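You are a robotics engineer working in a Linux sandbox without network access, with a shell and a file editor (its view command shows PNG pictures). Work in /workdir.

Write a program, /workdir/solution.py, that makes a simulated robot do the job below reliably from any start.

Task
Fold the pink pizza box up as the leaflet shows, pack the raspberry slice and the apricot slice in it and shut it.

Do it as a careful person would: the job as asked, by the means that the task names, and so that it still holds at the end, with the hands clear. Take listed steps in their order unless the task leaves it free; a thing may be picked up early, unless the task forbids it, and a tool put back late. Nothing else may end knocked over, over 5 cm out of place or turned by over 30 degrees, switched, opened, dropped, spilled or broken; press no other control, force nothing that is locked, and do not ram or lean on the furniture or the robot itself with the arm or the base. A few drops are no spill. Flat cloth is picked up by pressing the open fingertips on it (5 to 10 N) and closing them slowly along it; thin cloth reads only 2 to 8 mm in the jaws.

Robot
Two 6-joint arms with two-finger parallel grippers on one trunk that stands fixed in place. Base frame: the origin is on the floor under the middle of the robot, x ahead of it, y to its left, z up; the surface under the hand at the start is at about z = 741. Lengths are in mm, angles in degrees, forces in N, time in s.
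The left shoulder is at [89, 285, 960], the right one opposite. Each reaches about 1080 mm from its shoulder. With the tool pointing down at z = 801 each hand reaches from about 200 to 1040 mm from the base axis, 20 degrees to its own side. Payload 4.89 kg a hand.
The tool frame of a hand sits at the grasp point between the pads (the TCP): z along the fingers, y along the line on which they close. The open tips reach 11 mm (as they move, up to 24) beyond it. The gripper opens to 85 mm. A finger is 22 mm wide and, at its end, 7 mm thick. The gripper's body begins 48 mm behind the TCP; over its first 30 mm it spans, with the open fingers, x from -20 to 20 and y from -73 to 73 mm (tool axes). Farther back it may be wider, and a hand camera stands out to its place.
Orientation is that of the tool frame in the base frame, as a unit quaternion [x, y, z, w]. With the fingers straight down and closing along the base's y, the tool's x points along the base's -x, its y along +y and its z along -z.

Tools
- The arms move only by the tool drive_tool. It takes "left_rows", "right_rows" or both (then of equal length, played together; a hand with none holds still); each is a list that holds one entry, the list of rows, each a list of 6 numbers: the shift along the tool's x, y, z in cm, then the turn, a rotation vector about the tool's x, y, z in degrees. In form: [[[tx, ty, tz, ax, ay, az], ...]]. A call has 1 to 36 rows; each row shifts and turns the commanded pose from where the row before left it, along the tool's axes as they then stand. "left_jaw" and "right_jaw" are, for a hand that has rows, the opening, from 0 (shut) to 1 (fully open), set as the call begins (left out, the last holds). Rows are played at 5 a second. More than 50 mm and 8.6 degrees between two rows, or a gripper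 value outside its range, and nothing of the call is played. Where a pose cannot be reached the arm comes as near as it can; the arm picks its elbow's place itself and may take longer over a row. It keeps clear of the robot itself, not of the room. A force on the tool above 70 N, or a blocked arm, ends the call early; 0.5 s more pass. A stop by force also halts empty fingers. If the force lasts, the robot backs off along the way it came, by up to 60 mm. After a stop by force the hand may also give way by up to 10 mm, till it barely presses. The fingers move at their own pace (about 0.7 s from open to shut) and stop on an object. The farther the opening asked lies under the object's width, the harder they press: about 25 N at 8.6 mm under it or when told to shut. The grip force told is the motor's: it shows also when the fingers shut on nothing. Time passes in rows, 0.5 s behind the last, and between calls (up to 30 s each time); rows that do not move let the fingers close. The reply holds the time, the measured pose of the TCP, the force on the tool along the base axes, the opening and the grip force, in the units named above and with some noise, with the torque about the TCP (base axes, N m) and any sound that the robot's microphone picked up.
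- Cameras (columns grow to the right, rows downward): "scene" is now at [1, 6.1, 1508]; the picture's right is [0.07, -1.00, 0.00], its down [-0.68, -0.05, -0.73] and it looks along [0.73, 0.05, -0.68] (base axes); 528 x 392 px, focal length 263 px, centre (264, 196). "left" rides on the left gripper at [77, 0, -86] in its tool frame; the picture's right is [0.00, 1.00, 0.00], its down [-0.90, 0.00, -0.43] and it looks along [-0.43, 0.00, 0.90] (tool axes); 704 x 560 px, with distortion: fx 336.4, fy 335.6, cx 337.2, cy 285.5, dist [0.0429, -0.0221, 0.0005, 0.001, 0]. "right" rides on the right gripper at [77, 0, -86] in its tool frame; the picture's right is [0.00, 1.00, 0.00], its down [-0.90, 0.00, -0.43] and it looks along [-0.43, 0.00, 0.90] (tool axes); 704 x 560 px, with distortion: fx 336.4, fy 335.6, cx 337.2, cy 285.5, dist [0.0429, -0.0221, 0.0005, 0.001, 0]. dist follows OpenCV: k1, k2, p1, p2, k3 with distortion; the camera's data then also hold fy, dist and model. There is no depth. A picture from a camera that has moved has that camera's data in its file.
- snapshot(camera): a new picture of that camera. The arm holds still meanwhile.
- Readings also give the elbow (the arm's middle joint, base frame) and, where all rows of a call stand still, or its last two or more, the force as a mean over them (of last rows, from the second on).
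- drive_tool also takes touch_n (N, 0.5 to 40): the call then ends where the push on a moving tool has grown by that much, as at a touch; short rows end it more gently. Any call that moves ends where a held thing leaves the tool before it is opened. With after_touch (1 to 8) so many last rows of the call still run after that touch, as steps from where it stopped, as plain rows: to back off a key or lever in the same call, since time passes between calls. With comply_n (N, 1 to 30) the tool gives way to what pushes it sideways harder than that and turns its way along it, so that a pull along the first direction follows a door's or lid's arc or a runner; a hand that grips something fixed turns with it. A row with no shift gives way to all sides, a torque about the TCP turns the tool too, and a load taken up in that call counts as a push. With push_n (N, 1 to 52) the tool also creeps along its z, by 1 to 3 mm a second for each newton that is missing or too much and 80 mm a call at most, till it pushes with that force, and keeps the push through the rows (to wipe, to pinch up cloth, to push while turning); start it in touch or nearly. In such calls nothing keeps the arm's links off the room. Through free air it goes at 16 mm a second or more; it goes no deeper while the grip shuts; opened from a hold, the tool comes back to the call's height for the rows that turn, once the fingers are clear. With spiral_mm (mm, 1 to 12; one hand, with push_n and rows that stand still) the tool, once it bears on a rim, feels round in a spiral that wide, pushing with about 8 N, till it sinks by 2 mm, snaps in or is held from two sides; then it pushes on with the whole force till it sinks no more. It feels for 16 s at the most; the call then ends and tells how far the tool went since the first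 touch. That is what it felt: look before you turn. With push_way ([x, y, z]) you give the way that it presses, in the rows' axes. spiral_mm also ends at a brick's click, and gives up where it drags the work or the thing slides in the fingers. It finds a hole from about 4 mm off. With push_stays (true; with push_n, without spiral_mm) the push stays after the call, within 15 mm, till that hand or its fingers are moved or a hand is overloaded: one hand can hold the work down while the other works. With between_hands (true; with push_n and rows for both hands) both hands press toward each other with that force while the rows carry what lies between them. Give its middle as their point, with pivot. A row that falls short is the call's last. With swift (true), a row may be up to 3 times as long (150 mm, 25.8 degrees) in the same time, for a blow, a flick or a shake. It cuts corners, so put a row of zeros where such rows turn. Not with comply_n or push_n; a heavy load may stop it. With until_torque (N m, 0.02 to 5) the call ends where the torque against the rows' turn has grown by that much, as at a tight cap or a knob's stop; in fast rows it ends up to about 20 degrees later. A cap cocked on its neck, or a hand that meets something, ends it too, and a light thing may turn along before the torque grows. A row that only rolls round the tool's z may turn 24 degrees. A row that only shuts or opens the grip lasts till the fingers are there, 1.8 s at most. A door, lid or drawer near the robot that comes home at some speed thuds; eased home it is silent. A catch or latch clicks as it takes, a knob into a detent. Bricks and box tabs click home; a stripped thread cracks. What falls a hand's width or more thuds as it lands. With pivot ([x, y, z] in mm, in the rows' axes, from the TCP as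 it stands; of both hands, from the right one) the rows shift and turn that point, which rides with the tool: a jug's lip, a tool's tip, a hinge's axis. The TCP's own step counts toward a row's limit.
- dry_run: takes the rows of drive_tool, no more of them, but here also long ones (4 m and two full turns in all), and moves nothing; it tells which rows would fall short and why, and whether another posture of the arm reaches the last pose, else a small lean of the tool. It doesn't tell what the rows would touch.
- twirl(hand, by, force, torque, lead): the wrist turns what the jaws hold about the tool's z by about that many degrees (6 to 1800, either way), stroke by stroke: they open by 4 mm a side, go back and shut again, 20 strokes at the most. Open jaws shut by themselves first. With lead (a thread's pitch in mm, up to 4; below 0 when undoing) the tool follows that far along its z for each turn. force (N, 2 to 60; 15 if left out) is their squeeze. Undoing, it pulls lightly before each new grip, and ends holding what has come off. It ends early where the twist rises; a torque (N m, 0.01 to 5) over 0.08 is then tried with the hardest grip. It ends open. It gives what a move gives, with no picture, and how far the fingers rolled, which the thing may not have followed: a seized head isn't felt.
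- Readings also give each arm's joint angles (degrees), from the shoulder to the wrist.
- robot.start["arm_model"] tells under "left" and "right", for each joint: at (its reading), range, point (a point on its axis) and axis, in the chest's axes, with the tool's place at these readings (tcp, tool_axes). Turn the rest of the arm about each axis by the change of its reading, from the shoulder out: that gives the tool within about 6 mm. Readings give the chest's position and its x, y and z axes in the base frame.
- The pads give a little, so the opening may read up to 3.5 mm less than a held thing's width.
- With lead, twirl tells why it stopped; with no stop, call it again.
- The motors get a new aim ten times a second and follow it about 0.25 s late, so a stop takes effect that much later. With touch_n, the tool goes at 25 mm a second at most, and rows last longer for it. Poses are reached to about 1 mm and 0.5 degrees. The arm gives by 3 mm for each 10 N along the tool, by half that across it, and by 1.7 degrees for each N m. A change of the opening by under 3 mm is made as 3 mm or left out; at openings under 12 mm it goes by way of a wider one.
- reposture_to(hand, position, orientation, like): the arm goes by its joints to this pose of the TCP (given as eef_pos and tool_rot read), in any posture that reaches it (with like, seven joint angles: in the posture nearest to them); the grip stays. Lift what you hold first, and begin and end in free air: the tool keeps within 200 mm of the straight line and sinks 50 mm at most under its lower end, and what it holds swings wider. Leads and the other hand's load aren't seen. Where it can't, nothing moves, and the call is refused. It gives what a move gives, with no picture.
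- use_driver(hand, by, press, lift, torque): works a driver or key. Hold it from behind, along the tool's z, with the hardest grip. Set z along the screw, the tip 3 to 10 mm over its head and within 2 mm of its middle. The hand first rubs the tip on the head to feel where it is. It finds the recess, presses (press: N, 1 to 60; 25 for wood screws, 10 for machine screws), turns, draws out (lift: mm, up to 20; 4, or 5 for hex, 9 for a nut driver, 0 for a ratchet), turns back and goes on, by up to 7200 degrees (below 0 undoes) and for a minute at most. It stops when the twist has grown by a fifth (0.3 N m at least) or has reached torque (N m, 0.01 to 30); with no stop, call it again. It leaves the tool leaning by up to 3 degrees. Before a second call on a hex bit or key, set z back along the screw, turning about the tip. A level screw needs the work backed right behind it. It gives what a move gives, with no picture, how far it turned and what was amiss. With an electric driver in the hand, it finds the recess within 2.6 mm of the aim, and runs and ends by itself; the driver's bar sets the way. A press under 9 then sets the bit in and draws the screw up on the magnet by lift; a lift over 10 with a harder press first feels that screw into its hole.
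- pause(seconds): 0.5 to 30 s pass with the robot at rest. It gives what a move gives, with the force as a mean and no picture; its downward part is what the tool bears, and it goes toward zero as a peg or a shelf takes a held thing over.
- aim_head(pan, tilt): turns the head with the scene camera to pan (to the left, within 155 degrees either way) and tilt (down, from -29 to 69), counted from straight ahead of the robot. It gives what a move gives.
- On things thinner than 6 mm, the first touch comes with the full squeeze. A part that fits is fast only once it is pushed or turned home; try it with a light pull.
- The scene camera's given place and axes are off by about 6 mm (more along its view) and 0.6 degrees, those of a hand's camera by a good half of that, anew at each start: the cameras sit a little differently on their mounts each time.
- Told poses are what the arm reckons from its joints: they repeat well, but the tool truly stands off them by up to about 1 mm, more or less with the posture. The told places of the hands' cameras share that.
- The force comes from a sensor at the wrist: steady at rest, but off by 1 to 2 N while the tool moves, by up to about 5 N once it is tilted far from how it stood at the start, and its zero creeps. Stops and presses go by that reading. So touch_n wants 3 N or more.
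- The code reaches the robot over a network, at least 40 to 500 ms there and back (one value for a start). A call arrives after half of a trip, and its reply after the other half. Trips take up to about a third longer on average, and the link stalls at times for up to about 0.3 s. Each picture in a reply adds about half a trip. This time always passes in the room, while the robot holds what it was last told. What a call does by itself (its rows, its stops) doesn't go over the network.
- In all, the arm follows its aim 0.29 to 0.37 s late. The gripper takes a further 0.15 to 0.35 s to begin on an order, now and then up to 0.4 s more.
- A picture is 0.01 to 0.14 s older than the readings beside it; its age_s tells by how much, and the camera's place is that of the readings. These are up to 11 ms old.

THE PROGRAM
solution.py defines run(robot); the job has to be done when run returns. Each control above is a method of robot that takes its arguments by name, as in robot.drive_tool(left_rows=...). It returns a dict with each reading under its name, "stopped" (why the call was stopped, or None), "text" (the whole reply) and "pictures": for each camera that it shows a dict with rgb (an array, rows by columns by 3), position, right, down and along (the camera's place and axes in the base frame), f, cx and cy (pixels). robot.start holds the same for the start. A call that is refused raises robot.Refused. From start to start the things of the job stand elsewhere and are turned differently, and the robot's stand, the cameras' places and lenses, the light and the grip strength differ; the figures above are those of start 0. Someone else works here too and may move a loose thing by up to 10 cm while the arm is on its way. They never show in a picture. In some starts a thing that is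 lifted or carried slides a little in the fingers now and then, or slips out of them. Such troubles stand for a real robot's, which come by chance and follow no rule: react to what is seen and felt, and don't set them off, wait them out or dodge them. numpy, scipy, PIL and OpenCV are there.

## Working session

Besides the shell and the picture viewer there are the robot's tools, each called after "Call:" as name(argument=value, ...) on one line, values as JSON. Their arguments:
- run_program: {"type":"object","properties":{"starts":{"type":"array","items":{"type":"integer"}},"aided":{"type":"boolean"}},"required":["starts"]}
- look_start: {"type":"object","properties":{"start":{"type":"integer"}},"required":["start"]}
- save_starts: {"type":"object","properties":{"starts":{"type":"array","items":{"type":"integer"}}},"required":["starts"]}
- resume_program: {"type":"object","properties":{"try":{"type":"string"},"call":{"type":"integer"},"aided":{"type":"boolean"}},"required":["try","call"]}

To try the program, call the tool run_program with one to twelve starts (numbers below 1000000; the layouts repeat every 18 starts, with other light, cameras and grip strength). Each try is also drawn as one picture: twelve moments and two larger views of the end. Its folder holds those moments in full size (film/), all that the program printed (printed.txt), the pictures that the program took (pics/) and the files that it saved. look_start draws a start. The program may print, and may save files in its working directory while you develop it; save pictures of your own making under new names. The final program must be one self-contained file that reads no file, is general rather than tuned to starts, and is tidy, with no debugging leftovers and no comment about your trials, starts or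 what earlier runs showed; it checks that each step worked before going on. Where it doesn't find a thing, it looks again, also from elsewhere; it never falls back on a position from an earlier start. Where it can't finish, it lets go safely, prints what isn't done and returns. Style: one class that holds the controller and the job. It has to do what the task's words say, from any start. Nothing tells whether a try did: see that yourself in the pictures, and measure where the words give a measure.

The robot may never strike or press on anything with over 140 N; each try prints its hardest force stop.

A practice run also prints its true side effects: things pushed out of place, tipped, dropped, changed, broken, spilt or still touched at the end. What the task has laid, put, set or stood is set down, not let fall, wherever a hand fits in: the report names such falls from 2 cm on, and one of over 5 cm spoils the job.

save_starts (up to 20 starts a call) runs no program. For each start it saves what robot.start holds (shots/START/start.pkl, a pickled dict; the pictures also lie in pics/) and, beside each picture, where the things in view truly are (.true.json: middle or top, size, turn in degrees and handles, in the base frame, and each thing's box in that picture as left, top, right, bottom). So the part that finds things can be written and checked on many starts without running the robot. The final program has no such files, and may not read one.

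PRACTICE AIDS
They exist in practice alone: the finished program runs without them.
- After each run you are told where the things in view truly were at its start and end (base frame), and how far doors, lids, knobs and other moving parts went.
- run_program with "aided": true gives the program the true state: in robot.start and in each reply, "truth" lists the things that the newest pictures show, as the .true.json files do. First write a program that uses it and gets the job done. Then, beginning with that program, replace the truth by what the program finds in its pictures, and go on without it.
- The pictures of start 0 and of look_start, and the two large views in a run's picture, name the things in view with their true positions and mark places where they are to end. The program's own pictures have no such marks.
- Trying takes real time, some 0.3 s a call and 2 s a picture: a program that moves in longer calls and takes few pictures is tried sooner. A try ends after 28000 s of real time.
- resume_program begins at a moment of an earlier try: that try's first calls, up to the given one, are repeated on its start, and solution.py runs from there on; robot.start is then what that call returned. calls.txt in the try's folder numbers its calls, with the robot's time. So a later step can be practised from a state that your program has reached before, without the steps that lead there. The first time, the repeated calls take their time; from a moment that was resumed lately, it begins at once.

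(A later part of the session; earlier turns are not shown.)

```bash
cd /workdir; ls; wc -l src/*.py; cat src/a_head.py
```

```text
my
pics
runs
shots
solution.py
src
src_036
start0
  343 src/a_head.py
  199 src/b_ctrl.py
  402 src/c_job.py
  193 src/d_pack.py
   50 src/dev.py
 1187 total
"""Fold the pink pizza box, pack both slices in it and shut it.

Poses are given in the box frame: its origin lies on the table under the middle of the box's
floor, y points from the front wall to the lid and x from the near side to the far one. A
waypoint is a pair of the place between the fingertips and the attitude of the tool.
"""
import cv2
import numpy as np
from scipy import ndimage
from scipy.optimize import least_squares
from scipy.spatial.transform import Rotation

CARD = 2.8
HALF = CARD / 2
FINGER = 11.0  # half the width of a finger
OPEN = 85.0
SLICE = np.array([110.0, 34.0, 17.0])
CARRY = 58.0  # height of a carried slice's middle
UP = np.array([0.0, 0.0, 1.0])
SIDES = ("near side", "far side")
# Stations of the fingertips from which a hand's camera sees the box.
OVER_FRONT, OVER_FLOOR, OVER_BACK, OVER_LID = (20, -90, 170), (35, 55, 200), (-10, 130, 250), (35, 230, 200)
MOUNT_SPREAD = np.array([0.5, 0.5, 0.5, 4, 4, 6])  # of a camera on its mount: degrees, mm


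def cos(angle):
    return np.cos(np.radians(angle))


def sin(angle):
    return np.sin(np.radians(angle))


def unit(vector):
    return np.asarray(vector, float) / np.linalg.norm(vector, axis=-1, keepdims=True)


def turn(x=0.0, y=0.0, z=0.0):
    """Matrix of a rotation vector given in degrees."""
    return Rotation.from_rotvec([x, y, z], degrees=True).as_matrix()


def tool(yaw=0.0, lean=0.0, toward=0.0):
    """Fingers down, closing along y, then turned by yaw, with the wrist leaning to a bearing."""
    return turn(-lean * sin(toward), lean * cos(toward)) @ turn(z=yaw) @ np.diag([-1.0, 1, -1])


def tip_length(opening):
    """How far the fingertips reach beyond the TCP; they swing on a linkage."""
    return np.sqrt(57.5 ** 2 - (opening / 2 - 5.7) ** 2) - 33.7


def dip(attitude):
    """How far the lowest corner of the shut fingertips lies under their middle."""
    return FINGER * abs(attitude[2, 0]) + 7 * abs(attitude[2, 1])


def blank_panels():
    """The flat blank: name -> (parent, point on the crease, way from the crease, outline)."""
    def whole(*half):
        return list(half) + [(-x, y) for x, y in reversed(half)]

    panels = {
        "floor": (None, (0, 0), (0, 1), whole((81.5, -69), (81.5, 69))),
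        "front": ("floor", (0, -69), (0, -1), whole((83, -69), (83.5, -109))),
        "top": ("front", (0, -109), (0, -1), whole((79, -109), (79, -115))),
        "inner": ("top", (0, -115), (0, -1), whole(
            (79, -115), (76.5, -152.7), (62, -152.7), (61, -155.7), (29, -155.7), (28, -152.7))),
        "back": ("floor", (0, 69), (0, 1), whole((82, 69), (82, 108))),
        "lid": ("back", (0, 108), (0, 1), whole((78.2, 108), (78.2, 237))),
        "flap": ("lid", (0, 236.5), (0, 1), whole((72, 236.5), (62, 267.7))),
    }
    for side, sign in (("near", -1), ("far", 1)):
        wall = side + " side"
        for name, parent, crease, way, outline in (
                ("side", "floor", (81.5, 25), (1, 0),
                 [(81.5, -66.5), (121, -66.5), (121, 66.5), (81.5, 66.5)]),
                ("back ear", wall, (102, 66), (0, 1),
                 [(119, 66), (119, 92.5), (109.2, 111.7), (85, 111.7), (85, 66)]),
                ("front ear", wall, (102, -66), (0, -1),
                 [(119, -66), (119, -97.5), (109.2, -116.7), (85, -116.7), (85, -66)]),
                ("wing", "lid", (77, 190), (1, 0),
                 [(77, 115), (86, 118), (97, 127), (108.5, 149), (108.5, 219), (77, 229)])):
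            panels[f"{side} {name}"] = (parent, *(np.multiply(part, (sign, 1))
                                                  for part in (crease, way, outline)))
    return {name: (parent, np.array([*crease, HALF]), np.array([*way, 0.0]),
                   np.array([(*corner, HALF) for corner in outline]))
            for name, (parent, crease, way, outline) in panels.items()}


PANELS = blank_panels()


def folded(name, points, angles):
    """Where points of a panel of the flat blank lie once the creases stand at these angles."""
    while name != "floor":
        parent, crease, way, _ = PANELS[name]
        if angles[name]:
            points = (points - crease) @ turn(angles[name] * way[1], -angles[name] * way[0]).T + crease
        name = parent
    return points


def on_lid(back, slope, distance):
    """A point on the middle line of the lid's outer face; both angles count from the table."""
    return np.array([0, 69 + 39 * cos(back) + distance * cos(slope) + HALF * sin(slope),
                     HALF + 39 * sin(back) + distance * sin(slope) - HALF * cos(slope)])


def along_outline(outline, spacing):
    """Evenly spaced points on a closed outline, and its direction at each."""
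    points, directions = [], []
    for start, end in zip(outline, np.roll(outline, -1, axis=0)):
        count = int(np.linalg.norm(end - start) / spacing)
        points += [start + (end - start) * (i + 0.5) / count for i in range(count)]
        directions += [unit(end - start)] * count
    return np.array(points), np.array(directions)


def placed(points, pose):
    """Box-frame points in the base frame; a pose is x, y, z and yaw."""
    return np.asarray(points, float) @ turn(z=pose[3]).T + pose[:3]


def camera_pose(view, mount):
    """Place and axes of a picture's camera, corrected for how it sits on its mount."""
    axes = np.column_stack([view["right"], view["down"], view["along"]])
    return view["position"] + axes @ mount[3:], axes @ turn(*mount[:3])


def project(view, mount, points):
    """Pixel columns and rows of base-frame points."""
    place, axes = camera_pose(view, mount)
    local = (points - place) @ axes
    x, y = (local[..., i] / np.maximum(local[..., 2], 1) for i in (0, 1))
    k1, k2, p1, p2, k3 = view.get("dist", np.zeros(5))
    r2 = np.minimum(x * x + y * y, 2.0)
    radial = 1 + r2 * (k1 + r2 * (k2 + r2 * k3))
    x, y = (x * radial + 2 * p1 * x * y + p2 * (r2 + 2 * x * x),
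            y * radial + 2 * p2 * x * y + p1 * (r2 + 2 * y * y))
    return np.stack([view["f"] * x + view["cx"], view.get("fy", view["f"]) * y + view["cy"]], -1)


def sample(image, pixels):
    """Interpolated values of a one-channel picture; zero outside it."""
    return ndimage.map_coordinates(image, [pixels[..., 1], pixels[..., 0]], float, order=1)


def classify(view):
    """Add to a picture its colours, taken against the table's, and masks of card and table."""
    level = np.log(cv2.GaussianBlur(np.asarray(view["rgb"], np.float32), (0, 0), 0.8) + 4)
    red, blue, light = level[..., 0] - level[..., 1], level[..., 2] - level[..., 1], level[..., 1]
    table, shade = light > 0, -0.43
    for tolerance in (0.15, 0.08, 0.08):
        alike = (abs(blue - shade) < tolerance) & (abs(red - 0.19) < 0.14) & (light > 4.2)
        if alike.any():
            table, shade = alike, np.median(blue[alike])
    red, blue, light = (channel - np.median(channel[table]) for channel in (red, blue, light))
    return dict(view, red=red, blue=blue, light=light,
                pink=(blue > 0.25) & (red > 0.02) & (light > -1.7),
                wood=(abs(blue) < 0.18) & (abs(red - 0.03) < 0.14) & (light > -0.9))


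def silhouette(view, mount, pose, angles):
    """Points on the box's outline in a picture: panels, flat places and outward directions."""
    place, _ = camera_pose(view, mount)
    mask = np.zeros(view["pink"].shape, np.uint8)
    names, flats, points, normals = [], [], [], []
    for name, (_, _, _, outline) in PANELS.items():
        def world(flat):
            return placed(folded(name, flat, angles), pose)

        for depth in np.linspace(-HALF, HALF, 5):
            corners = np.clip(project(view, mount, world(outline + [0, 0, depth])), -3000, 3000)
            cv2.fillPoly(mask, [np.round(corners * 8).astype(np.int32)], 1, shift=3)
        middle, direction = along_outline(outline, 5)
        for flat in (middle - [0, 0, HALF], middle + [0, 0, HALF]):
            names += [name] * len(flat)
            flats.append(flat)
            points.append(world(flat))
            normals.append(unit(np.cross(world(flat + direction) - points[-1], points[-1] - place)))
    flats, points, normals = (np.vstack(part) for part in (flats, points, normals))
    pixels = project(view, mount, points)
    across = unit(project(view, mount, points + normals) - pixels)
    ahead, behind = (sample(mask, pixels + side * across) for side in (1.8, -1.8))
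    keep = (abs(ahead - behind) > 0.9) & ((pixels > 6) & (pixels < np.array(mask.shape[::-1]) - 7)).all(1)
    normals *= np.sign(behind - ahead)[:, None]
    return np.array(names)[keep], flats[keep], normals[keep] @ turn(z=pose[3])


def fold_all(names, flats, angles):
    points = np.empty_like(flats)
    for name in set(names):
        points[names == name] = folded(name, flats[names == name], angles)
    return points


def find_edges(view, mount, pose, angles, span):
    """Match the expected outline with the picture's borders of card and table, up to span mm off."""
    names, flats, normals = silhouette(view, mount, pose, angles)
    points = fold_all(names, flats, angles)
    pixels = project(view, mount, placed(points, pose))
    across = project(view, mount, placed(points + normals, pose)) - pixels
    scale = np.linalg.norm(across, axis=1, keepdims=True)
    across /= scale
    offsets = np.linspace(-1, 1, 81) * (span * scale + 1.5)

    def profile(channel, shift):
        return sample(view[channel], pixels[:, None] + (offsets + shift)[..., None] * across[:, None])

    border = (profile("pink", -2 - CARD * scale) > 0.5) & (profile("wood", 3.5) > 0.5)
    drop = (profile("blue", -1.2) - profile("blue", 1.2)) * border
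    rows = np.arange(len(pixels))
    best = np.argmax(drop * (1 - 0.3 * np.linspace(-1, 1, 81) ** 2), axis=1)
    near = abs(offsets - offsets[rows, best][:, None]) < 2
    weight = np.maximum(drop - 0.5 * drop[rows, best][:, None], 0) * near + 1e-9
    found = pixels + across * ((weight * offsets).sum(1) / weight.sum(1))[:, None]
    good = drop[rows, best] > 0.1
    in_sight = good | (np.maximum(profile("pink", 0), profile("wood", 0)).mean(1) > 0.7)
    return (names[good], flats[good], found[good], across[good]), in_sight.sum()


def fit_box(views, mount, pose, angles, loose=(), spread=(30, 30, 0.01, 10), mount_spread=1e-3,
            spans=(10, 5, 2, 1)):
    """Fit the box's pose, its loose creases and the camera's mount to outlines in pictures.

    Returns these three and the share of the outline in sight that was matched.
    """
    prior = np.concatenate([pose, mount, [angles[name] for name in loose]])
    spread = np.concatenate([spread, np.broadcast_to(mount_spread, 6), np.full(len(loose), 10.0)])

    def unpack(scaled):
        values = prior + scaled * spread
        return values[4:10], values[:4], {**angles, **dict(zip(loose, values[10:]))}

    def misses(scaled):
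        new_mount, new_pose, new_angles = unpack(scaled)
        parts = []
        for view, ((names, flats, found, across), _) in zip(views, matches):
            pixels = project(view, new_mount, placed(fold_all(names, flats, new_angles), new_pose))
            miss = ((pixels - found) * across).sum(1)
            parts.append(miss / (1 + miss * miss) ** 0.3)
        return np.concatenate(parts + [scaled])

    state = np.zeros(len(prior))
    for span in spans:
        matches = [find_edges(view, *unpack(state), span) for view in views]
        state = least_squares(misses, state, method="lm", xtol=1e-4, ftol=1e-4).x
    matched = sum(len(edges[0]) for edges, _ in matches)
    return (*unpack(state), matched / max(30, sum(count for _, count in matches)))


def search_box(view, mount, pose, angles, distance, yaws):
    """Rough pose of the box from a search all round a guess."""
    steps = np.arange(-distance, distance + 1, 8.0)
    shifts = np.array([(x, y, 0) for x in steps for y in steps])
    best = (-1, pose)
    for yaw in yaws:
        trial = pose + [0, 0, 0, yaw]
        names, flats, normals = (part[::3] for part in silhouette(view, mount, trial, angles))
        points = fold_all(names, flats, angles)
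        inner, outer = (project(view, mount, placed(points + side * normals, trial) + shifts[:, None])
                        for side in (-9, 9))
        score = (sample(view["pink"], inner) * sample(view["wood"], outer)).sum(1)
        if score.max() > best[0]:
            best = (score.max(), trial + [*shifts[score.argmax()], 0])
    return best[1]


def gauge_ear(view, mount, pose, angles, name):
    """The angle of an ear, from where the grey cut edge on its top shows against the card."""
    outline = PANELS[name][3]
    rim = np.vstack([np.linspace(*outline[:2], 12)[3:], np.linspace(*outline[1:3], 9)])

    def contrast(angle):
        lines = folded(name, np.array([rim - 3.5 * UP, rim, rim + 3.5 * UP]), {**angles, name: angle})
        before, on, behind = sample(view["red"], project(view, mount, placed(lines, pose)))
        return (np.minimum(before, behind) - on).mean()

    return max(range(-60, 121, 2), key=contrast)


def lattice():
    """Points on the top of a slice, and whether each shows pastry rather than filling."""
    x, y = np.mgrid[-54:55:1.5, -16.5:17:1.5]
    from_cross = abs(x - 18.2 * np.clip(np.round(x / 18.2), -2, 2))
    depth = np.max([3.6 - abs(from_cross - 0.8 * abs(y)), abs(x) - 50.3, abs(y) - 13.3], axis=0)
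    return (np.stack([x, 0.955 * y, np.full(x.shape, 7.3)], -1),
            np.clip(0.5 + depth / 2.5, 0, 1).astype(np.float32))


LATTICE_POINTS, LATTICE = lattice()


def pastry(view, blur):
    likeness = np.maximum(1 - np.hypot((view["red"] - 0.13) / 0.6, (view["blue"] + 0.23) / 0.8), 0)
    return cv2.GaussianBlur(likeness, (0, 0), blur)


def fit_slice(views, mount, middle, axes, width=SLICE[1]):
    """Fit a slice's lattice to pictures; gives its middle, its axes and the correlation reached."""
    def pose(values):
        return middle + axes @ values[:3], axes @ turn(*values[3:] * (4, 2, 2))

    def mismatch(values):
        place, turned = pose(values)
        points = place + LATTICE_POINTS * (1, width / SLICE[1], 1) @ turned.T
        seen = [sample(image, project(view, mount, points)).ravel() for image, view in zip(images, views)]
        return np.concatenate([(part - part.mean()) / (part.std() + 1e-3) - wanted for part in seen])

    wanted = (LATTICE.ravel() - LATTICE.mean()) / LATTICE.std()
    state = np.zeros(6)
    for blur in (3.5, 1.0):
        images = [pastry(view, blur) for view in views]
        state = least_squares(mismatch, state + 0.01, x_scale=3.0, xtol=1e-4, ftol=1e-5, max_nfev=40).x
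    return (*pose(state), 1 - np.mean(mismatch(state) ** 2) / 2)


def find_slices(view, mount, around, reach):
    """Middles and axes of the slices in a picture that lie within about reach mm of a place."""
    image = pastry(view, 1.0)
    x, y = np.mgrid[-reach - 54:reach + 54:1.5, -reach - 17:reach + 17:1.5]
    grid = np.stack([x, y, np.full(x.shape, 8.0)], -1)
    peaks = []
    for yaw in range(0, 180, 4):
        points = around + grid @ turn(z=yaw).T
        flat = cv2.remap(image, project(view, mount, points).astype(np.float32), None, cv2.INTER_LINEAR)
        score = cv2.matchTemplate(flat, LATTICE, cv2.TM_CCOEFF) / (LATTICE.var() * LATTICE.size)
        for row, column in np.argwhere((score > 0.15) & (score == ndimage.maximum_filter(score, 9))):
            peaks.append((score[row, column], points[row + 36, column + 11] - 8 * UP, turn(z=yaw)))
    found = []

    def is_new(place):
        return not any((abs((place - middle) @ axes)[:2] < (80, 26)).all() for middle, axes in found)

    for _, place, axes in sorted(peaks, key=lambda peak: -peak[0])[:80]:
        if is_new(place):
            place, axes, match = fit_slice([view], mount, place, axes)
            if match > 0.62 and is_new(place):
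                found.append((place, axes))
    return found
```

```bash
cd /workdir; cat src/b_ctrl.py
```

```text
class PizzaBoxPacker:
    """The controller of both arms, and the job."""

    def __init__(self, robot):
        self.robot = robot
        self.reading = robot.start
        self.aim = {hand: self.measured(hand) for hand in ("left", "right")}
        self.opening = {"left": OPEN, "right": OPEN}
        self.mount = {camera: np.zeros(6) for camera in ("left", "right", "scene")}
        self.box = np.array([0.0, 0.0, 741.0, 0.0])
        self.angles = dict.fromkeys(PANELS, 0.0)

    # ----- Moving and feeling -----

    def measured(self, hand):
        return (np.array(self.reading[hand + "_eef_pos"], float),
                Rotation.from_quat(self.reading[hand + "_tool_rot"]).as_matrix())

    def in_box_frame(self, place, axes):
        back = turn(z=-self.box[3])
        return back @ (place - self.box[:3]), back @ axes

    def shoulder(self, hand):
        place = np.add(self.robot.start["arm_model"][hand]["point"][0], self.robot.start["chest position"])
        return self.in_box_frame(place, np.eye(3))[0]

    def waypoint(self, hand):
        """Where a hand is now."""
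        place, axes = self.measured(hand)
        return self.in_box_frame(place + axes[:, 2] * tip_length(self.width(hand)), axes)

    def width(self, hand):
        return self.reading[hand + "_grip_width"]

    def force(self, hand):
        return turn(z=-self.box[3]) @ self.reading[hand + "_force"]

    def move(self, hand, path, attitude=None, jaw=None, step=40, rest=0, **options):
        """Lead the fingertips along waypoints, or along points at one attitude.

        Rows are step mm long at most; rest rows stand still at the end. Tells whether the path
        was played to its end.
        """
        if jaw is not None:
            self.opening[hand] = jaw
            options[hand + "_jaw"] = float(jaw / OPEN)
        place, axes = self.aim[hand]
        rows = []
        for tip, goal_axes in path if attitude is None else [(point, attitude) for point in path]:
            goal_axes = turn(z=self.box[3]) @ goal_axes
            goal = placed(tip, self.box) - goal_axes[:, 2] * tip_length(self.opening[hand])
            swing = Rotation.from_matrix(axes.T @ goal_axes).as_rotvec(degrees=True)
            count = int(max(np.linalg.norm(goal - place) / step, np.linalg.norm(swing) / 8)) + 1
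            for _ in range(count):
                rows.append(np.concatenate([axes.T @ (goal - place) / 10, swing]) / count)
                axes = axes @ turn(*swing / count)
            place = goal
        rows = np.array(rows + [np.zeros(6)] * rest).tolist()
        for first in range(0, len(rows), 36):
            self.reading = self.robot.drive_tool(**{hand + "_rows": [rows[first:first + 36]]}, **options)
            if self.reading["stopped"] or "out of reach" in self.reading["text"]:
                self.aim = {name: self.measured(name) for name in self.aim}
                why = self.reading["stopped"] or "a pose is out of reach"
                if "touch_n" in options or "left the tool" in why:
                    return False
                raise RuntimeError(f"the {hand} arm was held up ({why})")
        self.aim[hand] = place, axes
        return True

    def hover(self, hand, path, attitude=None, **options):
        """Move to a place in free air, and count further steps from where the hand truly came."""
        done = self.move(hand, path, attitude, rest=1, **options)
        self.aim[hand] = self.measured(hand)
        return done

    def rise(self, hand, height, **options):
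        tip, attitude = self.waypoint(hand)
        tip[2] = max(height, tip[2])
        return self.hover(hand, [tip], self.reachable(hand, tip, attitude), step=25, **options)

    def hold_down(self, hand, point, attitude, station, *loose, force=42, above=70):
        """Pin the box to the table with shut fingertips, watched by the other hand from a station.

        The push stays while the other hand works.
        """
        other = "left" if hand == "right" else "right"
        attitude = self.slant(hand, (point, attitude), ((*point[:2], above + 30), attitude)) @ attitude
        point = point + dip(attitude) * UP
        over = np.array([*point[:2], above])
        for _ in range(3):
            self.hover(hand, [over + 30 * UP, over], attitude, jaw=0)
            self.look(other, station, *loose)
            self.hover(hand, [over, point + 6 * UP], attitude)
            free = self.force(hand)
            # The arm creeps outward under load, so the push is aimed a little toward the robot.
            way = attitude.T @ unit([-0.17, 0, -1])
            self.move(hand, [point + 0.5 * UP], attitude, rest=3,
                      push_n=force, push_way=way.tolist(), push_stays=True)
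            self.look(other, station, *loose)
            off = self.waypoint(hand)[0] - point
            self.note("hold", hand, off, self.force(hand) - free)
            if (self.force(hand) - free)[2] > force / 2 and (abs(off) < (15, 8, 5)).all():
                return
            self.let_go(hand, above)
        raise RuntimeError("the box could not be held down")

    def let_go(self, hand, height=70):
        """End a hold; its push has left the arm's aim well below the hand."""
        self.aim[hand] = self.measured(hand)
        self.rise(hand, height + 25)

    def park(self, hand):
        """Take a hand up and to its own side, out of the head camera's sight of the table."""
        self.rise(hand, 150)
        place = np.array([430, 560 if hand == "left" else -480, self.box[2] + 260])
        self.hover(hand, [self.in_box_frame(place, tool())])

    def spare_reach(self, hand, tip, axes):
        """How much farther an arm could stretch at base-frame poses of its shut fingertips."""
        model = self.robot.start["arm_model"][hand]
        wrist = tip - 265 * axes[:, 2] - model["point"][0] - self.robot.start["chest position"]
        distance = np.maximum(np.hypot(wrist[..., 0], wrist[..., 1]), 134)
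        bearing = (np.arctan2(wrist[..., 1], wrist[..., 0])
                   + np.arcsin(133 / distance) * (1 if hand == "left" else -1))
        pitch = np.arctan2(axes[0, 2] * np.cos(bearing) + axes[1, 2] * np.sin(bearing), -axes[2, 2])
        return 817 - np.hypot(np.sqrt(distance ** 2 - 133 ** 2) - 100 * np.cos(pitch),
                              wrist[..., 2] - 100 * np.sin(pitch))

    def reaches(self, hand, tip, attitude):
        return self.spare_reach(hand, placed(tip, self.box), turn(z=self.box[3]) @ attitude) > 12

    def slant(self, hand, *waypoints):
        """The least lean toward the box's near side with which a hand reaches all these waypoints."""
        for angle in range(0, 41, 2):
            if all(self.reaches(hand, tip, turn(y=-angle) @ attitude) for tip, attitude in waypoints):
                return turn(y=-angle)
        raise RuntimeError(f"the box is out of the {hand} arm's reach")

    def reachable(self, hand, tip, attitude):
        """An attitude for free air, leaning toward the shoulder as far as the arm's length asks."""
        x, y, _ = unit((self.shoulder(hand) - tip) * (1, 1, 0))
        for angle in range(0, 61, 3):
            if self.reaches(hand, tip, turn(-angle * y, angle * x) @ attitude):
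                return turn(-angle * y, angle * x) @ attitude
        raise RuntimeError(f"a place is out of the {hand} arm's reach")

    # ----- Finding the box -----

    def picture(self, camera):
        return classify(self.robot.snapshot(camera=camera)["pictures"][camera])

    def picture_from(self, hand, tip, attitude):
        self.hover(hand, [tip], self.reachable(hand, tip, attitude))
        return self.picture(hand)

    def table_grid(self):
        """Base-frame points of the table's plane, 4 mm apart."""
        x, y = np.mgrid[200:1300:4, -900:1000:4]
        return np.stack([x, y, np.full(x.shape, self.box[2])], -1)

    def spot_blank(self, view):
        """Pose of the flat blank in a picture of the head camera, or None."""
        grid, mount = self.table_grid(), self.mount["scene"]
        pink = ndimage.binary_opening(sample(view["pink"], project(view, mount, grid)) > 0.5, iterations=2)
        labels, count = ndimage.label(pink)
        if not count:
            return None
        patch = grid[labels == np.bincount(labels[pink]).argmax()]
        long_way = np.linalg.eigh(np.cov(patch[:, :2].T))[1][:, 1]
        fits = []
        for way in (long_way, -long_way):
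            guess = np.array([*(patch.mean(0) - [*(50 * way), 0]), np.degrees(np.arctan2(-way[0], way[1]))])
            guess = search_box(view, mount, guess, self.angles, 48, range(-9, 10, 3))
            fits.append(fit_box([view], mount, guess, self.angles))
        _, pose, _, share = max(fits, key=lambda fit: fit[3])
        return pose if share > 0.7 else None

    def find_blank(self):
        """Find the blank with the head camera, looking about if need be."""
        for pan in (None, 0, 30, -30):
            if pan is not None:
                self.reading = self.robot.aim_head(pan=pan, tilt=45)
            view = self.picture("scene")
            pose = self.spot_blank(view)
            if pose is not None:
                self.box = pose
                return view
        raise RuntimeError("the flat box was not found")

    def calibrate(self, hand, stations, spread):
        """Learn how a hand's camera sits, and where the blank lies, from pictures at several stations."""
        views = [self.picture_from(hand, *station) for station in stations]
        mount, pose, _, share = fit_box(views, np.zeros(6), self.box, self.angles, (), spread,
                                        MOUNT_SPREAD, (20, 10, 5, 2, 1))
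        self.note("calibrate", hand, share, pose, mount)
        if share > 0.78:
            self.mount[hand], self.box = mount, pose
        return share > 0.78
```

```bash
cd /workdir; cat src/c_job.py
```

```text
    def survey(self):
        """Find the blank exactly and true up the left and head cameras; gives a picture of the table."""
        stations = [((-10, 110, 200), tool(-90)), ((-10, 55, 200), tool()), ((-10, 0, 200), tool(90)),
                    ((0, -30, 110), tool(0, 25, 180)), ((0, 170, 110), tool())]
        self.park("right")
        self.park("left")
        for _ in range(3):
            self.find_blank()
            found = self.calibrate("left", stations, (30, 30, 10, 10))
            self.park("left")
            if found:
                view = self.picture("scene")
                mount, _, _, share = fit_box([view], np.zeros(6), self.box, self.angles, (), [0.1] * 4,
                                             2 * MOUNT_SPREAD, (30, 20, 10, 5))
                if share > 0.7:
                    self.mount["scene"] = mount
                    return view
        raise RuntimeError("the flat box could not be measured")

    def locate(self, hand, view, loose=(), otherwise=()):
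        """Find the box anew in a picture, with its loose creases; it may have slid or been moved.

        Otherwise lists further sets of angles at which the creases may stand.
        """
        def best_fit(guess):
            fits = [fit_box([view], self.mount[hand], guess, {**self.angles, **shape}, loose)[1:]
                    for shape in ({}, *otherwise)]
            return max(fits, key=lambda fit: fit[2] + 0.02 * (fit is fits[0]))

        pose, angles, share = best_fit(self.box)
        if share < 0.8:
            other = best_fit(search_box(view, self.mount[hand], self.box, self.angles, 120, range(-30, 31, 5)))
            if other[2] > share + 0.05:
                pose, angles, share = other
        moved = pose - self.box
        if share > 0.6:
            self.box, self.angles = pose, angles
        self.note("look", hand, share, moved[[0, 1, 3]], [angles[name] for name in loose])
        return share > 0.6

    def look(self, hand, station, *loose, otherwise=(), attitude=tool()):
        """Locate the box from above, rising for a wider view if need be."""
        for height in (0, 60, 120):
            view = self.picture_from(hand, station + height * UP, attitude)
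            if self.locate(hand, view, loose, otherwise):
                return view
        raise RuntimeError("the box was lost from sight")

    # ----- Making room -----

    def work_pose(self, view):
        """The pose of the blank that leaves room round it and that both arms reach best."""
        grid = self.table_grid()
        bare = (abs(view["red"]) < 0.08) & (abs(view["blue"]) < 0.13) & (view["light"] > -0.55)
        free = sample(bare | view["pink"] & (view["light"] > -0.55), project(view, self.mount["scene"], grid))
        free = ndimage.binary_opening(ndimage.binary_closing(free > 0.5, iterations=2), iterations=6)
        labels, _ = ndimage.label(free)

        def lookup(image, points):
            return sample(image, (points - grid[0, 0])[..., 1::-1] / 4)

        free = labels == round(lookup(labels, self.box[None, :3])[0])
        room = 4 * (ndimage.distance_transform_edt(free) - ndimage.distance_transform_edt(~free))
        # Places round the box, each with the room that the fingers need there.
        needs = [(-120, 190, 25), (-83, 108, 35), (0, 285, 10), (71, 268, 10), (140, 190, 15), (-83, -69, 15),
                 (-40, -70, 20), (0, -70, 20), (40, -70, 20), (83, -70, 20), (83, 0, 20)]
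        if not self.angles["front"]:
            needs += [(-132, 25, 25), (-83, -69, 35), (150, 110, 15), (150, -100, 15), (119, -117, 15),
                      (80, -156, 20), (40, -156, 25), (0, -170, 20), (-40, -156, 20), (-80, -156, 10),
                      (-119, -117, 10), (-150, -90, 0)]
        needs = np.array(needs)
        shifts = np.array([(x, y, 0) for x in range(-260, 101, 5) for y in range(-200, 261, 5)])
        best = (-np.inf, self.box)
        for yaw in range(-45, 46, 3):
            pose = self.box + [0, 0, 0, yaw]

            def reach(hand, tip, attitude):
                return self.spare_reach(hand, placed(tip, pose) + shifts, turn(z=pose[3]) @ attitude)

            gap = (lookup(room, placed(needs * (1, 1, 0), pose) + shifts[:, None]) - needs[:, 2]).min(1)
            ear = np.maximum(reach("left", (128, -82, 65), tool(0, 15, -90)),
                             reach("right", (128, -82, 65), turn(y=-16) @ tool(0, 28, -90)))
            left = np.min([reach("left", (138, 25, 0), tool()), reach("left", (126, 190, 0), tool()), ear], axis=0)
            right = reach("right", (0, 150, 8), turn(y=-25) @ tool(90, 35, -90))
            upright = reach("right", (0, -35, 15), tool())
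            score = (np.minimum(left, 35) + 3 * np.minimum(left, 15) + 3 * np.minimum(right, 15)
                     + 0.7 * np.minimum(upright, 20) + 8 * np.minimum(gap, 5) + 0.4 * np.minimum(gap, 20)
                     - 0.03 * np.linalg.norm(shifts, axis=1) - 0.25 * abs(yaw))
            if score.max() > best[0]:
                best = (score.max(), pose + [*shifts[score.argmax()], 0])
                self.plan = ([v[score.argmax()] for v in (left, right, upright)], gap[score.argmax()], room, needs)
        return best[1]

    def slide(self, view, handle):
        """Slide the box to its work pose, with the open fingertips pressed on a small flat panel."""
        goal = self.work_pose(view)
        self.note("goal", goal, self.plan[:2])
        for attempt in range(7):
            self.look("left", OVER_FLOOR)
            shift, yaw = turn(z=-self.box[3]) @ [*(goal - self.box)[:2], 0], goal[3] - self.box[3]
            if np.linalg.norm(shift) < 4 * attempt and abs(yaw) < 1.5 * attempt:
                return
            self.hover("left", [handle + 60 * UP, handle + 12 * UP], tool(), jaw=OPEN)
            self.box[2] += self.feel("left", handle + 8 * UP, -UP, tool(), range(7, 18, 2))[2] - CARD
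            path = [(turn(z=part * yaw) @ handle + part * shift - 3.5 * UP, tool(part * yaw))
                    for part in np.linspace(0, 1.0, 3 + int(abs(yaw) / 2))]
            self.move("left", path[:1] + path, step=6, rest=1)
            self.rise("left", 60)
        raise RuntimeError("the box could not be slid into reach")

    def make_room(self):
        """Bring the blank to where both hands can work on it, and true up the right camera."""
        self.slide(self.survey(), np.array([-101.0, 0, 0]))
        self.hover("left", [(-10, 250, 200)], tool())
        stations = [((-40, -150, 170), tool(-40, 10, 180)), ((-40, -130, 150), tool(0, 10, 180)),
                    ((0, -70, 130), tool(90, 20, -120))]
        if not self.calibrate("right", stations, (1.2, 1.2, 0.7, 0.2)):
            raise RuntimeError("the right camera did not find the box")

    # ----- Folding -----

    def stance(self, yaw=0.0, lean=0.0):
        """An attitude of the right hand for work on the front; it slants where the arm falls short."""
        return self.slant("right", ((0, -35, 85), tool()), ((0, -170, 60), tool()),
                          ((0, -87, 105), tool(0, 32, -90))) @ tool(yaw, lean, -90)

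    def feel(self, hand, start, way, attitude, depths, force=2.5):
        """Press on from a point along a way till the fingers meet something; tells where they stand."""
        self.move(hand, [start], attitude, rest=2)
        free = self.force(hand)
        for depth in depths:
            self.move(hand, [start + way * depth], attitude, step=2, rest=3)
            if (free - self.force(hand)) @ way > force:
                break
        self.note("feel", depth, self.waypoint(hand)[0] - start, self.force(hand) - free)
        return self.waypoint(hand)[0]

    def prise(self, name, length, yaw, opening=82):
        """Raise a flat panel by a pad's friction on its cut edge, so that it stays ajar."""
        _, crease, way, _ = PANELS[name]
        attitude = tool(yaw, np.degrees(4.5 / opening), np.degrees(np.arctan2(way[1], way[0])))
        to_pad = attitude[:, 1] * np.sign(attitude[:, 1] @ way) * opening / 2
        first = np.degrees(3 / length)
        for bite in (4.5, 4.5, 5.5, 3.5, 6.5, 4.5):
            beside = crease + way * (length + 6) - to_pad - HALF * UP
            self.hover("left", [beside + 70 * UP] * 4 + [beside + 12 * UP, beside + 5 * UP], attitude, jaw=opening)
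            beside[2] = table = self.feel("left", beside + 4 * UP, -UP, attitude, (6, 8, 10, 12))[2]
            edge = self.feel("left", beside - 0.6 * UP, -way, attitude, (9, 10.5, 12, 13.5), 4.5)
            spring = 0
            if edge[2] < table + 1.5:  # or else the pad has ridden over the edge
                edge[2] = table - 0.3
                arc = [edge + way * (length * (cos(a) - 1) + HALF * sin(a) - bite - min(3.5, a / 4))
                       + UP * (length - 4) * sin(a)
                       for a in [0, 0, first, 2 * first, 3 * first, *np.arange(4 * first, 45, 5), 45]]
                self.move("left", arc, attitude, rest=2)
                loaded = self.force("left")
                self.move("left", [beside + UP * length * sin(45)], attitude, step=10, rest=2)
                spring = np.linalg.norm(loaded - self.force("left"))
            self.note("prise", name, spring, truth=True)
            self.rise("left", 60)
            if spring > 3:
                return
        raise RuntimeError(f"the {name} could not be lifted")

    def stand_up(self, hand, name, length, attitude):
        """Push a panel that is ajar upright with the side of the shut fingers."""
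        _, crease, way, _ = PANELS[name]
        foot = crease + way * FINGER + UP * (7 * abs(attitude[2, 1]) - HALF)
        beside = foot + way * (length + 5)
        self.hover(hand, [beside + 60 * UP] * 4 + [beside + 10 * UP], attitude, jaw=0)
        self.move(hand, [beside + 1.5 * UP] + [
            foot + way * (length * cos(a) + HALF * sin(a) - 1) + UP * max(1.5, length * sin(a) - min(13, length / 4))
            for a in (15, 25, 35, 45, 55, 65, 75, 85, 90)], attitude, step=15, rest=2)
        self.note("stand", name, self.force(hand), truth=True)

    def fold_up(self, name, length, end, upright, station, *loose):
        """Raise a side or a wing, and press it far over till it springs back to upright."""
        _, crease, way, _ = PANELS[name]

        def at(out, height):
            return crease + way * (out + FINGER) + UP * (height - HALF)

        arc = [at(length * cos(a) - 8, HALF + length * sin(a) - HALF * cos(a))
               for a in [*range(135, end, 6), end]]
        level = length * sin(130) - 0.7
        self.prise(name, length, -90)
        self.stand_up("left", name, length, tool())
        for least in (upright, upright, upright - 1, upright - 2, upright - 4):
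            self.move("left", [at(2, level), at(-0.3 * length, level)] + arc, tool(), step=8, rest=3)
            self.note("over", name, self.force("left"), truth=True)
            self.move("left", [arc[1], at(-length / 2, length + 6), at(-length / 2, 70)], tool(), step=12)
            self.angles[name] = 82
            self.look("left", station, name, *loose)
            if self.angles[name] > least:
                return
            self.hover("left", [at(20, 70), at(20, level)], tool())
        raise RuntimeError(f"the {name} does not stay upright")

    def fold_sides(self):
        self.hold_down("right", (0, -35, CARD), tool(90, 30, -90), OVER_FLOOR)
        for side in ("near", "far"):
            ears = {side + " back ear": -38, side + " front ear": -38}  # they splay as the side is pressed over
            self.angles.update(ears)
            self.fold_up(side + " side", 39.5, 172, 90.5, OVER_FLOOR, *ears)

    def fold_ear(self, hand, name, attitude):
        """Swing an ear of a standing side round into the box, and well past its place."""
        signs = np.array([*np.sign(PANELS[name][1][:2]), 1])
        attitude = self.slant(hand, (signs * (128, 82, 65), attitude), (signs * (20, 60, 65), attitude)) @ attitude
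        height = CARD + 1.5 + dip(attitude)
        end, least = (170, 83) if "front" in name else (153, 68)
        for last in (end, end, end + 5):
            arc = []
            for a in [*range(0, last, 15), last]:
                offset = HALF + FINGER * abs(cos(a)) + 8 * abs(sin(a))
                arc.append((81.5 - 28 * sin(a) + offset * cos(a), 66 + 28 * cos(a) + offset * sin(a), height))
            self.hover(hand, signs * ([(128, 82, 65)] * 3 + [(128, 82, height + 2)]), attitude, jaw=0)
            self.move(hand, signs * arc, attitude, step=12, rest=3)
            self.note("ear", name, self.force(hand), truth=True)
            self.move(hand, signs * [(28, 56, height + 1), (20, 60, 65)], attitude, step=15)
            self.angles[name] = 82
            view = self.look(hand, OVER_FLOOR if hand == "left" else OVER_FRONT, *SIDES)
            self.angles[name] = gauge_ear(view, self.mount[hand], self.box, self.angles, name)
            self.note("gauge", self.angles[name])
            if self.angles[name] > least:
                return
        raise RuntimeError(f"the {name} does not stay in")

    def fold_ears(self):
        for side in ("far", "near"):
            self.fold_ear("left", side + " back ear", tool(0, 15, 90))
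        self.let_go("right")
        attitude, ears = tool(0, 28, -90), ["far front ear", "near front ear"]
        if not self.reaches("right", (133, -82, 65), turn(y=-20) @ attitude):
            self.hold_down("right", (-15, 20, CARD), tool(0, 35, 180), OVER_FLOOR, *SIDES)
            self.fold_ear("left", ears.pop(0), tool(0, 15, -90))
            self.let_go("right")
            self.hover("right", [(-30, -60, 100)], self.reachable("right", (-30, -60, 100), attitude))
        self.hold_down("left", (0, 45, CARD), tool(-90, 30, 90), OVER_FRONT, *SIDES)
        for ear in ears:
            self.fold_ear("right", ear, attitude)
        self.let_go("left")

    def straighten_sides(self):
        """Nudge the sides in, so that their ears lie low enough for the front wall to close over them."""
        for sign in (1, -1):
            beside = np.array([sign * 112, 20, 28])
            self.hover("left", [beside + 45 * UP] * 3 + [beside], tool(), jaw=0)
            self.move("left", [(sign * (79 + FINGER), 20, 28)], tool(), step=6, rest=2)
            self.note("nudge", self.force("left"), truth=True)
            self.move("left", [beside, beside + 45 * UP], tool(), step=15)

    def swing(self, grip, hinge, lean, angle):
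        """Pinch a standing panel with the left hand and carry it round a crease that runs along x.

        Gives the way that the hand went, or None if the card is no longer between its fingers.
        """
        attitude = tool(-90, lean, 90)
        grip, hinge = np.array(grip, float), np.array([0, hinge, HALF])
        arc = [(hinge + turn(x=a) @ (grip - hinge), turn(x=a) @ attitude) for a in range(0, angle + 1, 5)]
        self.hover("left", [grip - 55 * attitude[:, 2]] * 4 + [grip], attitude, jaw=30, step=25)
        self.move("left", [], jaw=0, rest=6)
        self.note("grip", self.width("left"), self.force("left"), self.reading["left_gripper_force"])
        held = self.width("left") > 1.2 and self.move("left", arc, step=6, rest=2) and self.width("left") > 1.2
        self.note("swung", held, self.force("left"), self.width("left"), self.reading["stopped"], truth=True)
        return arc if held else None

    def crease_front(self):
        """Tilt the box up from its pinned front panel, which leaves that panel ajar."""
        for _ in range(5):
            self.hold_down("right", (0, -85, CARD), tool(90, 35, -90), OVER_BACK, *SIDES)
            self.straighten_sides()
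            self.hover("left", [(-90, 60, 110)], tool(-90, 35, 90))
            arc = self.swing((-81.5, 20, 20), -69, 35, 50)
            held = arc and self.move("left", arc[:4:-1])
            self.let_go("right")
            if held:
                self.move("left", arc[4::-1], rest=1)
            self.note("down", self.force("left"), truth=True)
            self.move("left", [], jaw=30, rest=6)
            self.rise("left", 70)
            self.look("left", OVER_FLOOR, "front", *SIDES, otherwise=[{"front": 20}])
            if self.angles["front"] > 12:
                return
        raise RuntimeError("the front wall does not stay ajar")

    def roll_front(self):
        """Bend the inner wall over the standing front wall as far as the floor lets it."""
        attitude = self.stance(90)
        self.stand_up("right", "front", 84, attitude)
        arc = []
        for a in (15, 30, 45, 60, 75, 90, 105, 120, 130, 140, 150, 160):
            radius = np.interp(a, [85, 110, 150, 180], [27, 36, 36, 32])
            offset = HALF + FINGER * abs(cos(a))
            arc.append((0, -69 + 6 * sin(a / 2) + radius * sin(a) - offset * cos(a),
                        41.4 + 6 * cos(a / 2) + radius * cos(a) + offset * sin(a) + 7 * abs(attitude[2, 1])))
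        self.move("right", arc, attitude, step=6, rest=2)
        self.note("roll", self.force("right"), truth=True)
        self.move("right", [(0, -35, 25), (0, -35, 85)], attitude, step=10)
        self.angles.update(front=52, top=57, inner=30)
        self.note("rolled", truth=True)

    def pinch_front(self):
        """Squeeze the inner wall against the front wall till its tabs reach their slots."""
        def astride(outer, height, lean, opening):
            attitude = self.stance(0, lean)
            return (0, outer, height + FINGER * abs(attitude[2, 0])) + opening / 2 * attitude[:, 1], attitude

        self.hover("right", [astride(-118, 85, 32, 68)] * 4, jaw=68)
        self.move("right", [astride(y, z, 32, 68) for y, z in ((-118, 25), (-100, 18))], step=20)
        self.move("right", [astride(y, z, 32, 68) for y, z in ((-86, 24), (-76, 31), (-69, 35))], step=5)
        for opening in (52, 37):
            self.move("right", [astride(-69, 35, 32, opening)], jaw=opening, rest=4)
            self.note("close", self.force("right"), self.width("right"), truth=True)
        for a, radius, lean in ((10, 28, 22), (30, 29, 15), (48, 31, 8), (62, 32, 0)):
            opening = (6 + radius * cos(a) + HALF * sin(a)) / cos(lean)
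            height = 39.4 - radius * sin(a) + HALF * cos(a) - opening * sin(lean)
            self.move("right", [astride(-69, height, lean, opening)], jaw=opening, step=4, rest=3)
            self.note("bend", a, self.force("right"), self.width("right"), truth=True)
        for rise in range(0, 11, 2):
            self.move("right", [astride(-69.4, 13 + rise, 0, max(self.width("right") - 8, 9))], jaw=0, rest=5)
            self.note("pinch", rise, self.waypoint("right")[0], self.force("right"), self.width("right"), truth=True)
            if self.width("right") < 10.5:
                break
        home = self.width("right") < 10.5
        if home:
            # Pushed down, the pads slip and drag the inner wall's tabs into their slots.
            self.move("right", [astride(-71, 13 + rise, 0, 9)], rest=2)
            self.note("centred", self.waypoint("right")[0], self.force("right"), self.width("right"), truth=True)
            self.move("right", [astride(-71, rise - 7, 0, 9)], step=3, rest=3)
            self.note("seat", self.waypoint("right")[0], self.force("right"), self.width("right"), self.reading["text"].count("click"), truth=True)
            self.move("right", [self.waypoint("right")], step=5)
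        self.move("right", [], jaw=40, rest=6)
        self.note("opened", truth=True)
        self.rise("right", 85)
        return home

    def fold_front(self):
        self.hold_down("left", (0, 45, CARD), tool(-90, 30, 90), OVER_FRONT, "front", *SIDES)
        self.roll_front()
        for _ in range(4):
            if not self.pinch_front():
                continue
            attitude = self.stance()
            self.hover("right", [(0, -65, 85)] * 5 + [(0, -65, 50)], attitude, jaw=0)
            self.move("right", [(0, -65, 33 + dip(attitude))], attitude, step=3, rest=3)
            self.note("press", self.force("right"), "click" in self.reading["text"], truth=True)
            self.move("right", [(0, -65, 70)], attitude, step=10)
            self.angles.update({"front": 89.5, "top": 85, "inner": 94, "near side": 89.5, "far side": 89.5,
                                "near front ear": 89.5, "far front ear": 89.5})
            self.look("right", OVER_FRONT, otherwise=[{"front": 50, "top": 46, "inner": 57}])
            if self.angles["front"] > 80:
                self.let_go("left")
                return
        raise RuntimeError("the front wall could not be locked")

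    def crease_lid(self):
        """Crease the wings till they stand; the flap only half, so that it springs against the front."""
        attitude = tool(90, 35, -90)
        if not self.reaches("right", (0, 150, CARD), turn(y=-28) @ attitude):
            self.park("right")
            self.park("left")
            self.slide(self.picture("scene"), np.array([-90.0, 175, 0]))
        self.hover("left", [OVER_LID], tool())
        self.hold_down("right", (0, 150, CARD), attitude, OVER_LID, force=45, above=90)
        for name in ("near wing", "far wing"):
            self.fold_up(name, 31.5, 165, 88, OVER_LID)
        self.prise("flap", 31.2, 0, 60)
        self.stand_up("left", "flap", 31.2, tool(-90))
        self.move("left", [(0, 285, 26), (0, 290, 60)], tool(-90), step=15)
        self.look("left", OVER_LID, "flap", otherwise=[{"flap": 47}])
        if self.angles["flap"] < 25:
            raise RuntimeError("the lid's flap was not creased")
        self.let_go("right", 100)

    def raise_lid(self):
        """Crease the back wall's foot, which leaves the lid leaning back over the table."""
        self.hold_down("right", (0, -15, CARD), tool(90, 30, -90), OVER_LID, force=30, above=90)
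        attitude = tool(-90, 30, 90)
        for _ in range(5):
            grip = folded("lid", np.array([-77, 175, 12]), self.angles)
            self.swing(grip, 69, 30 - self.angles["back"], 60 - int(self.angles["back"]))
            self.move("left", [], jaw=30, rest=6)
            self.hover("left", [(-77, 90, 150)], tool(-90))
            self.look("left", OVER_BACK, "back", otherwise=[{"back": 16}])
            if self.angles["back"] > 11.5:
                break
        else:
            raise RuntimeError("the lid could not be lifted")
        ramp = [(0, 78.5 + 169 * cos(a) - (28 + a / 5) * sin(30), max(9, 169 * sin(a) - (28 + a / 5) * cos(30) - 5.5))
                for a in range(15, 46, 5)]
        ramp += [on_lid(*place) + FINGER * np.array([0, cos(30), -sin(30)])
                 for place in ((60, 60, 100), (75, 75, 95), (90, 92, 92), (90, 105, 92), (90, 120, 92))]
        self.hover("left", [(0, 290, 150), (0, 280, 60)], attitude, jaw=0)
        self.move("left", [(0, 255, 9)] + ramp, attitude, step=15, rest=2)
        self.note("ramp", self.force("left"), truth=True)
        self.move("left", ramp[:-9:-1] + [(0, 275, 100), (0, 290, 220)], attitude)
        self.look("left", OVER_BACK, "back", "lid", otherwise=[{"back": 43, "lid": 12}])
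        if self.angles["back"] < 30:
            raise RuntimeError("the back wall does not stay raised")
        self.let_go("right")
```

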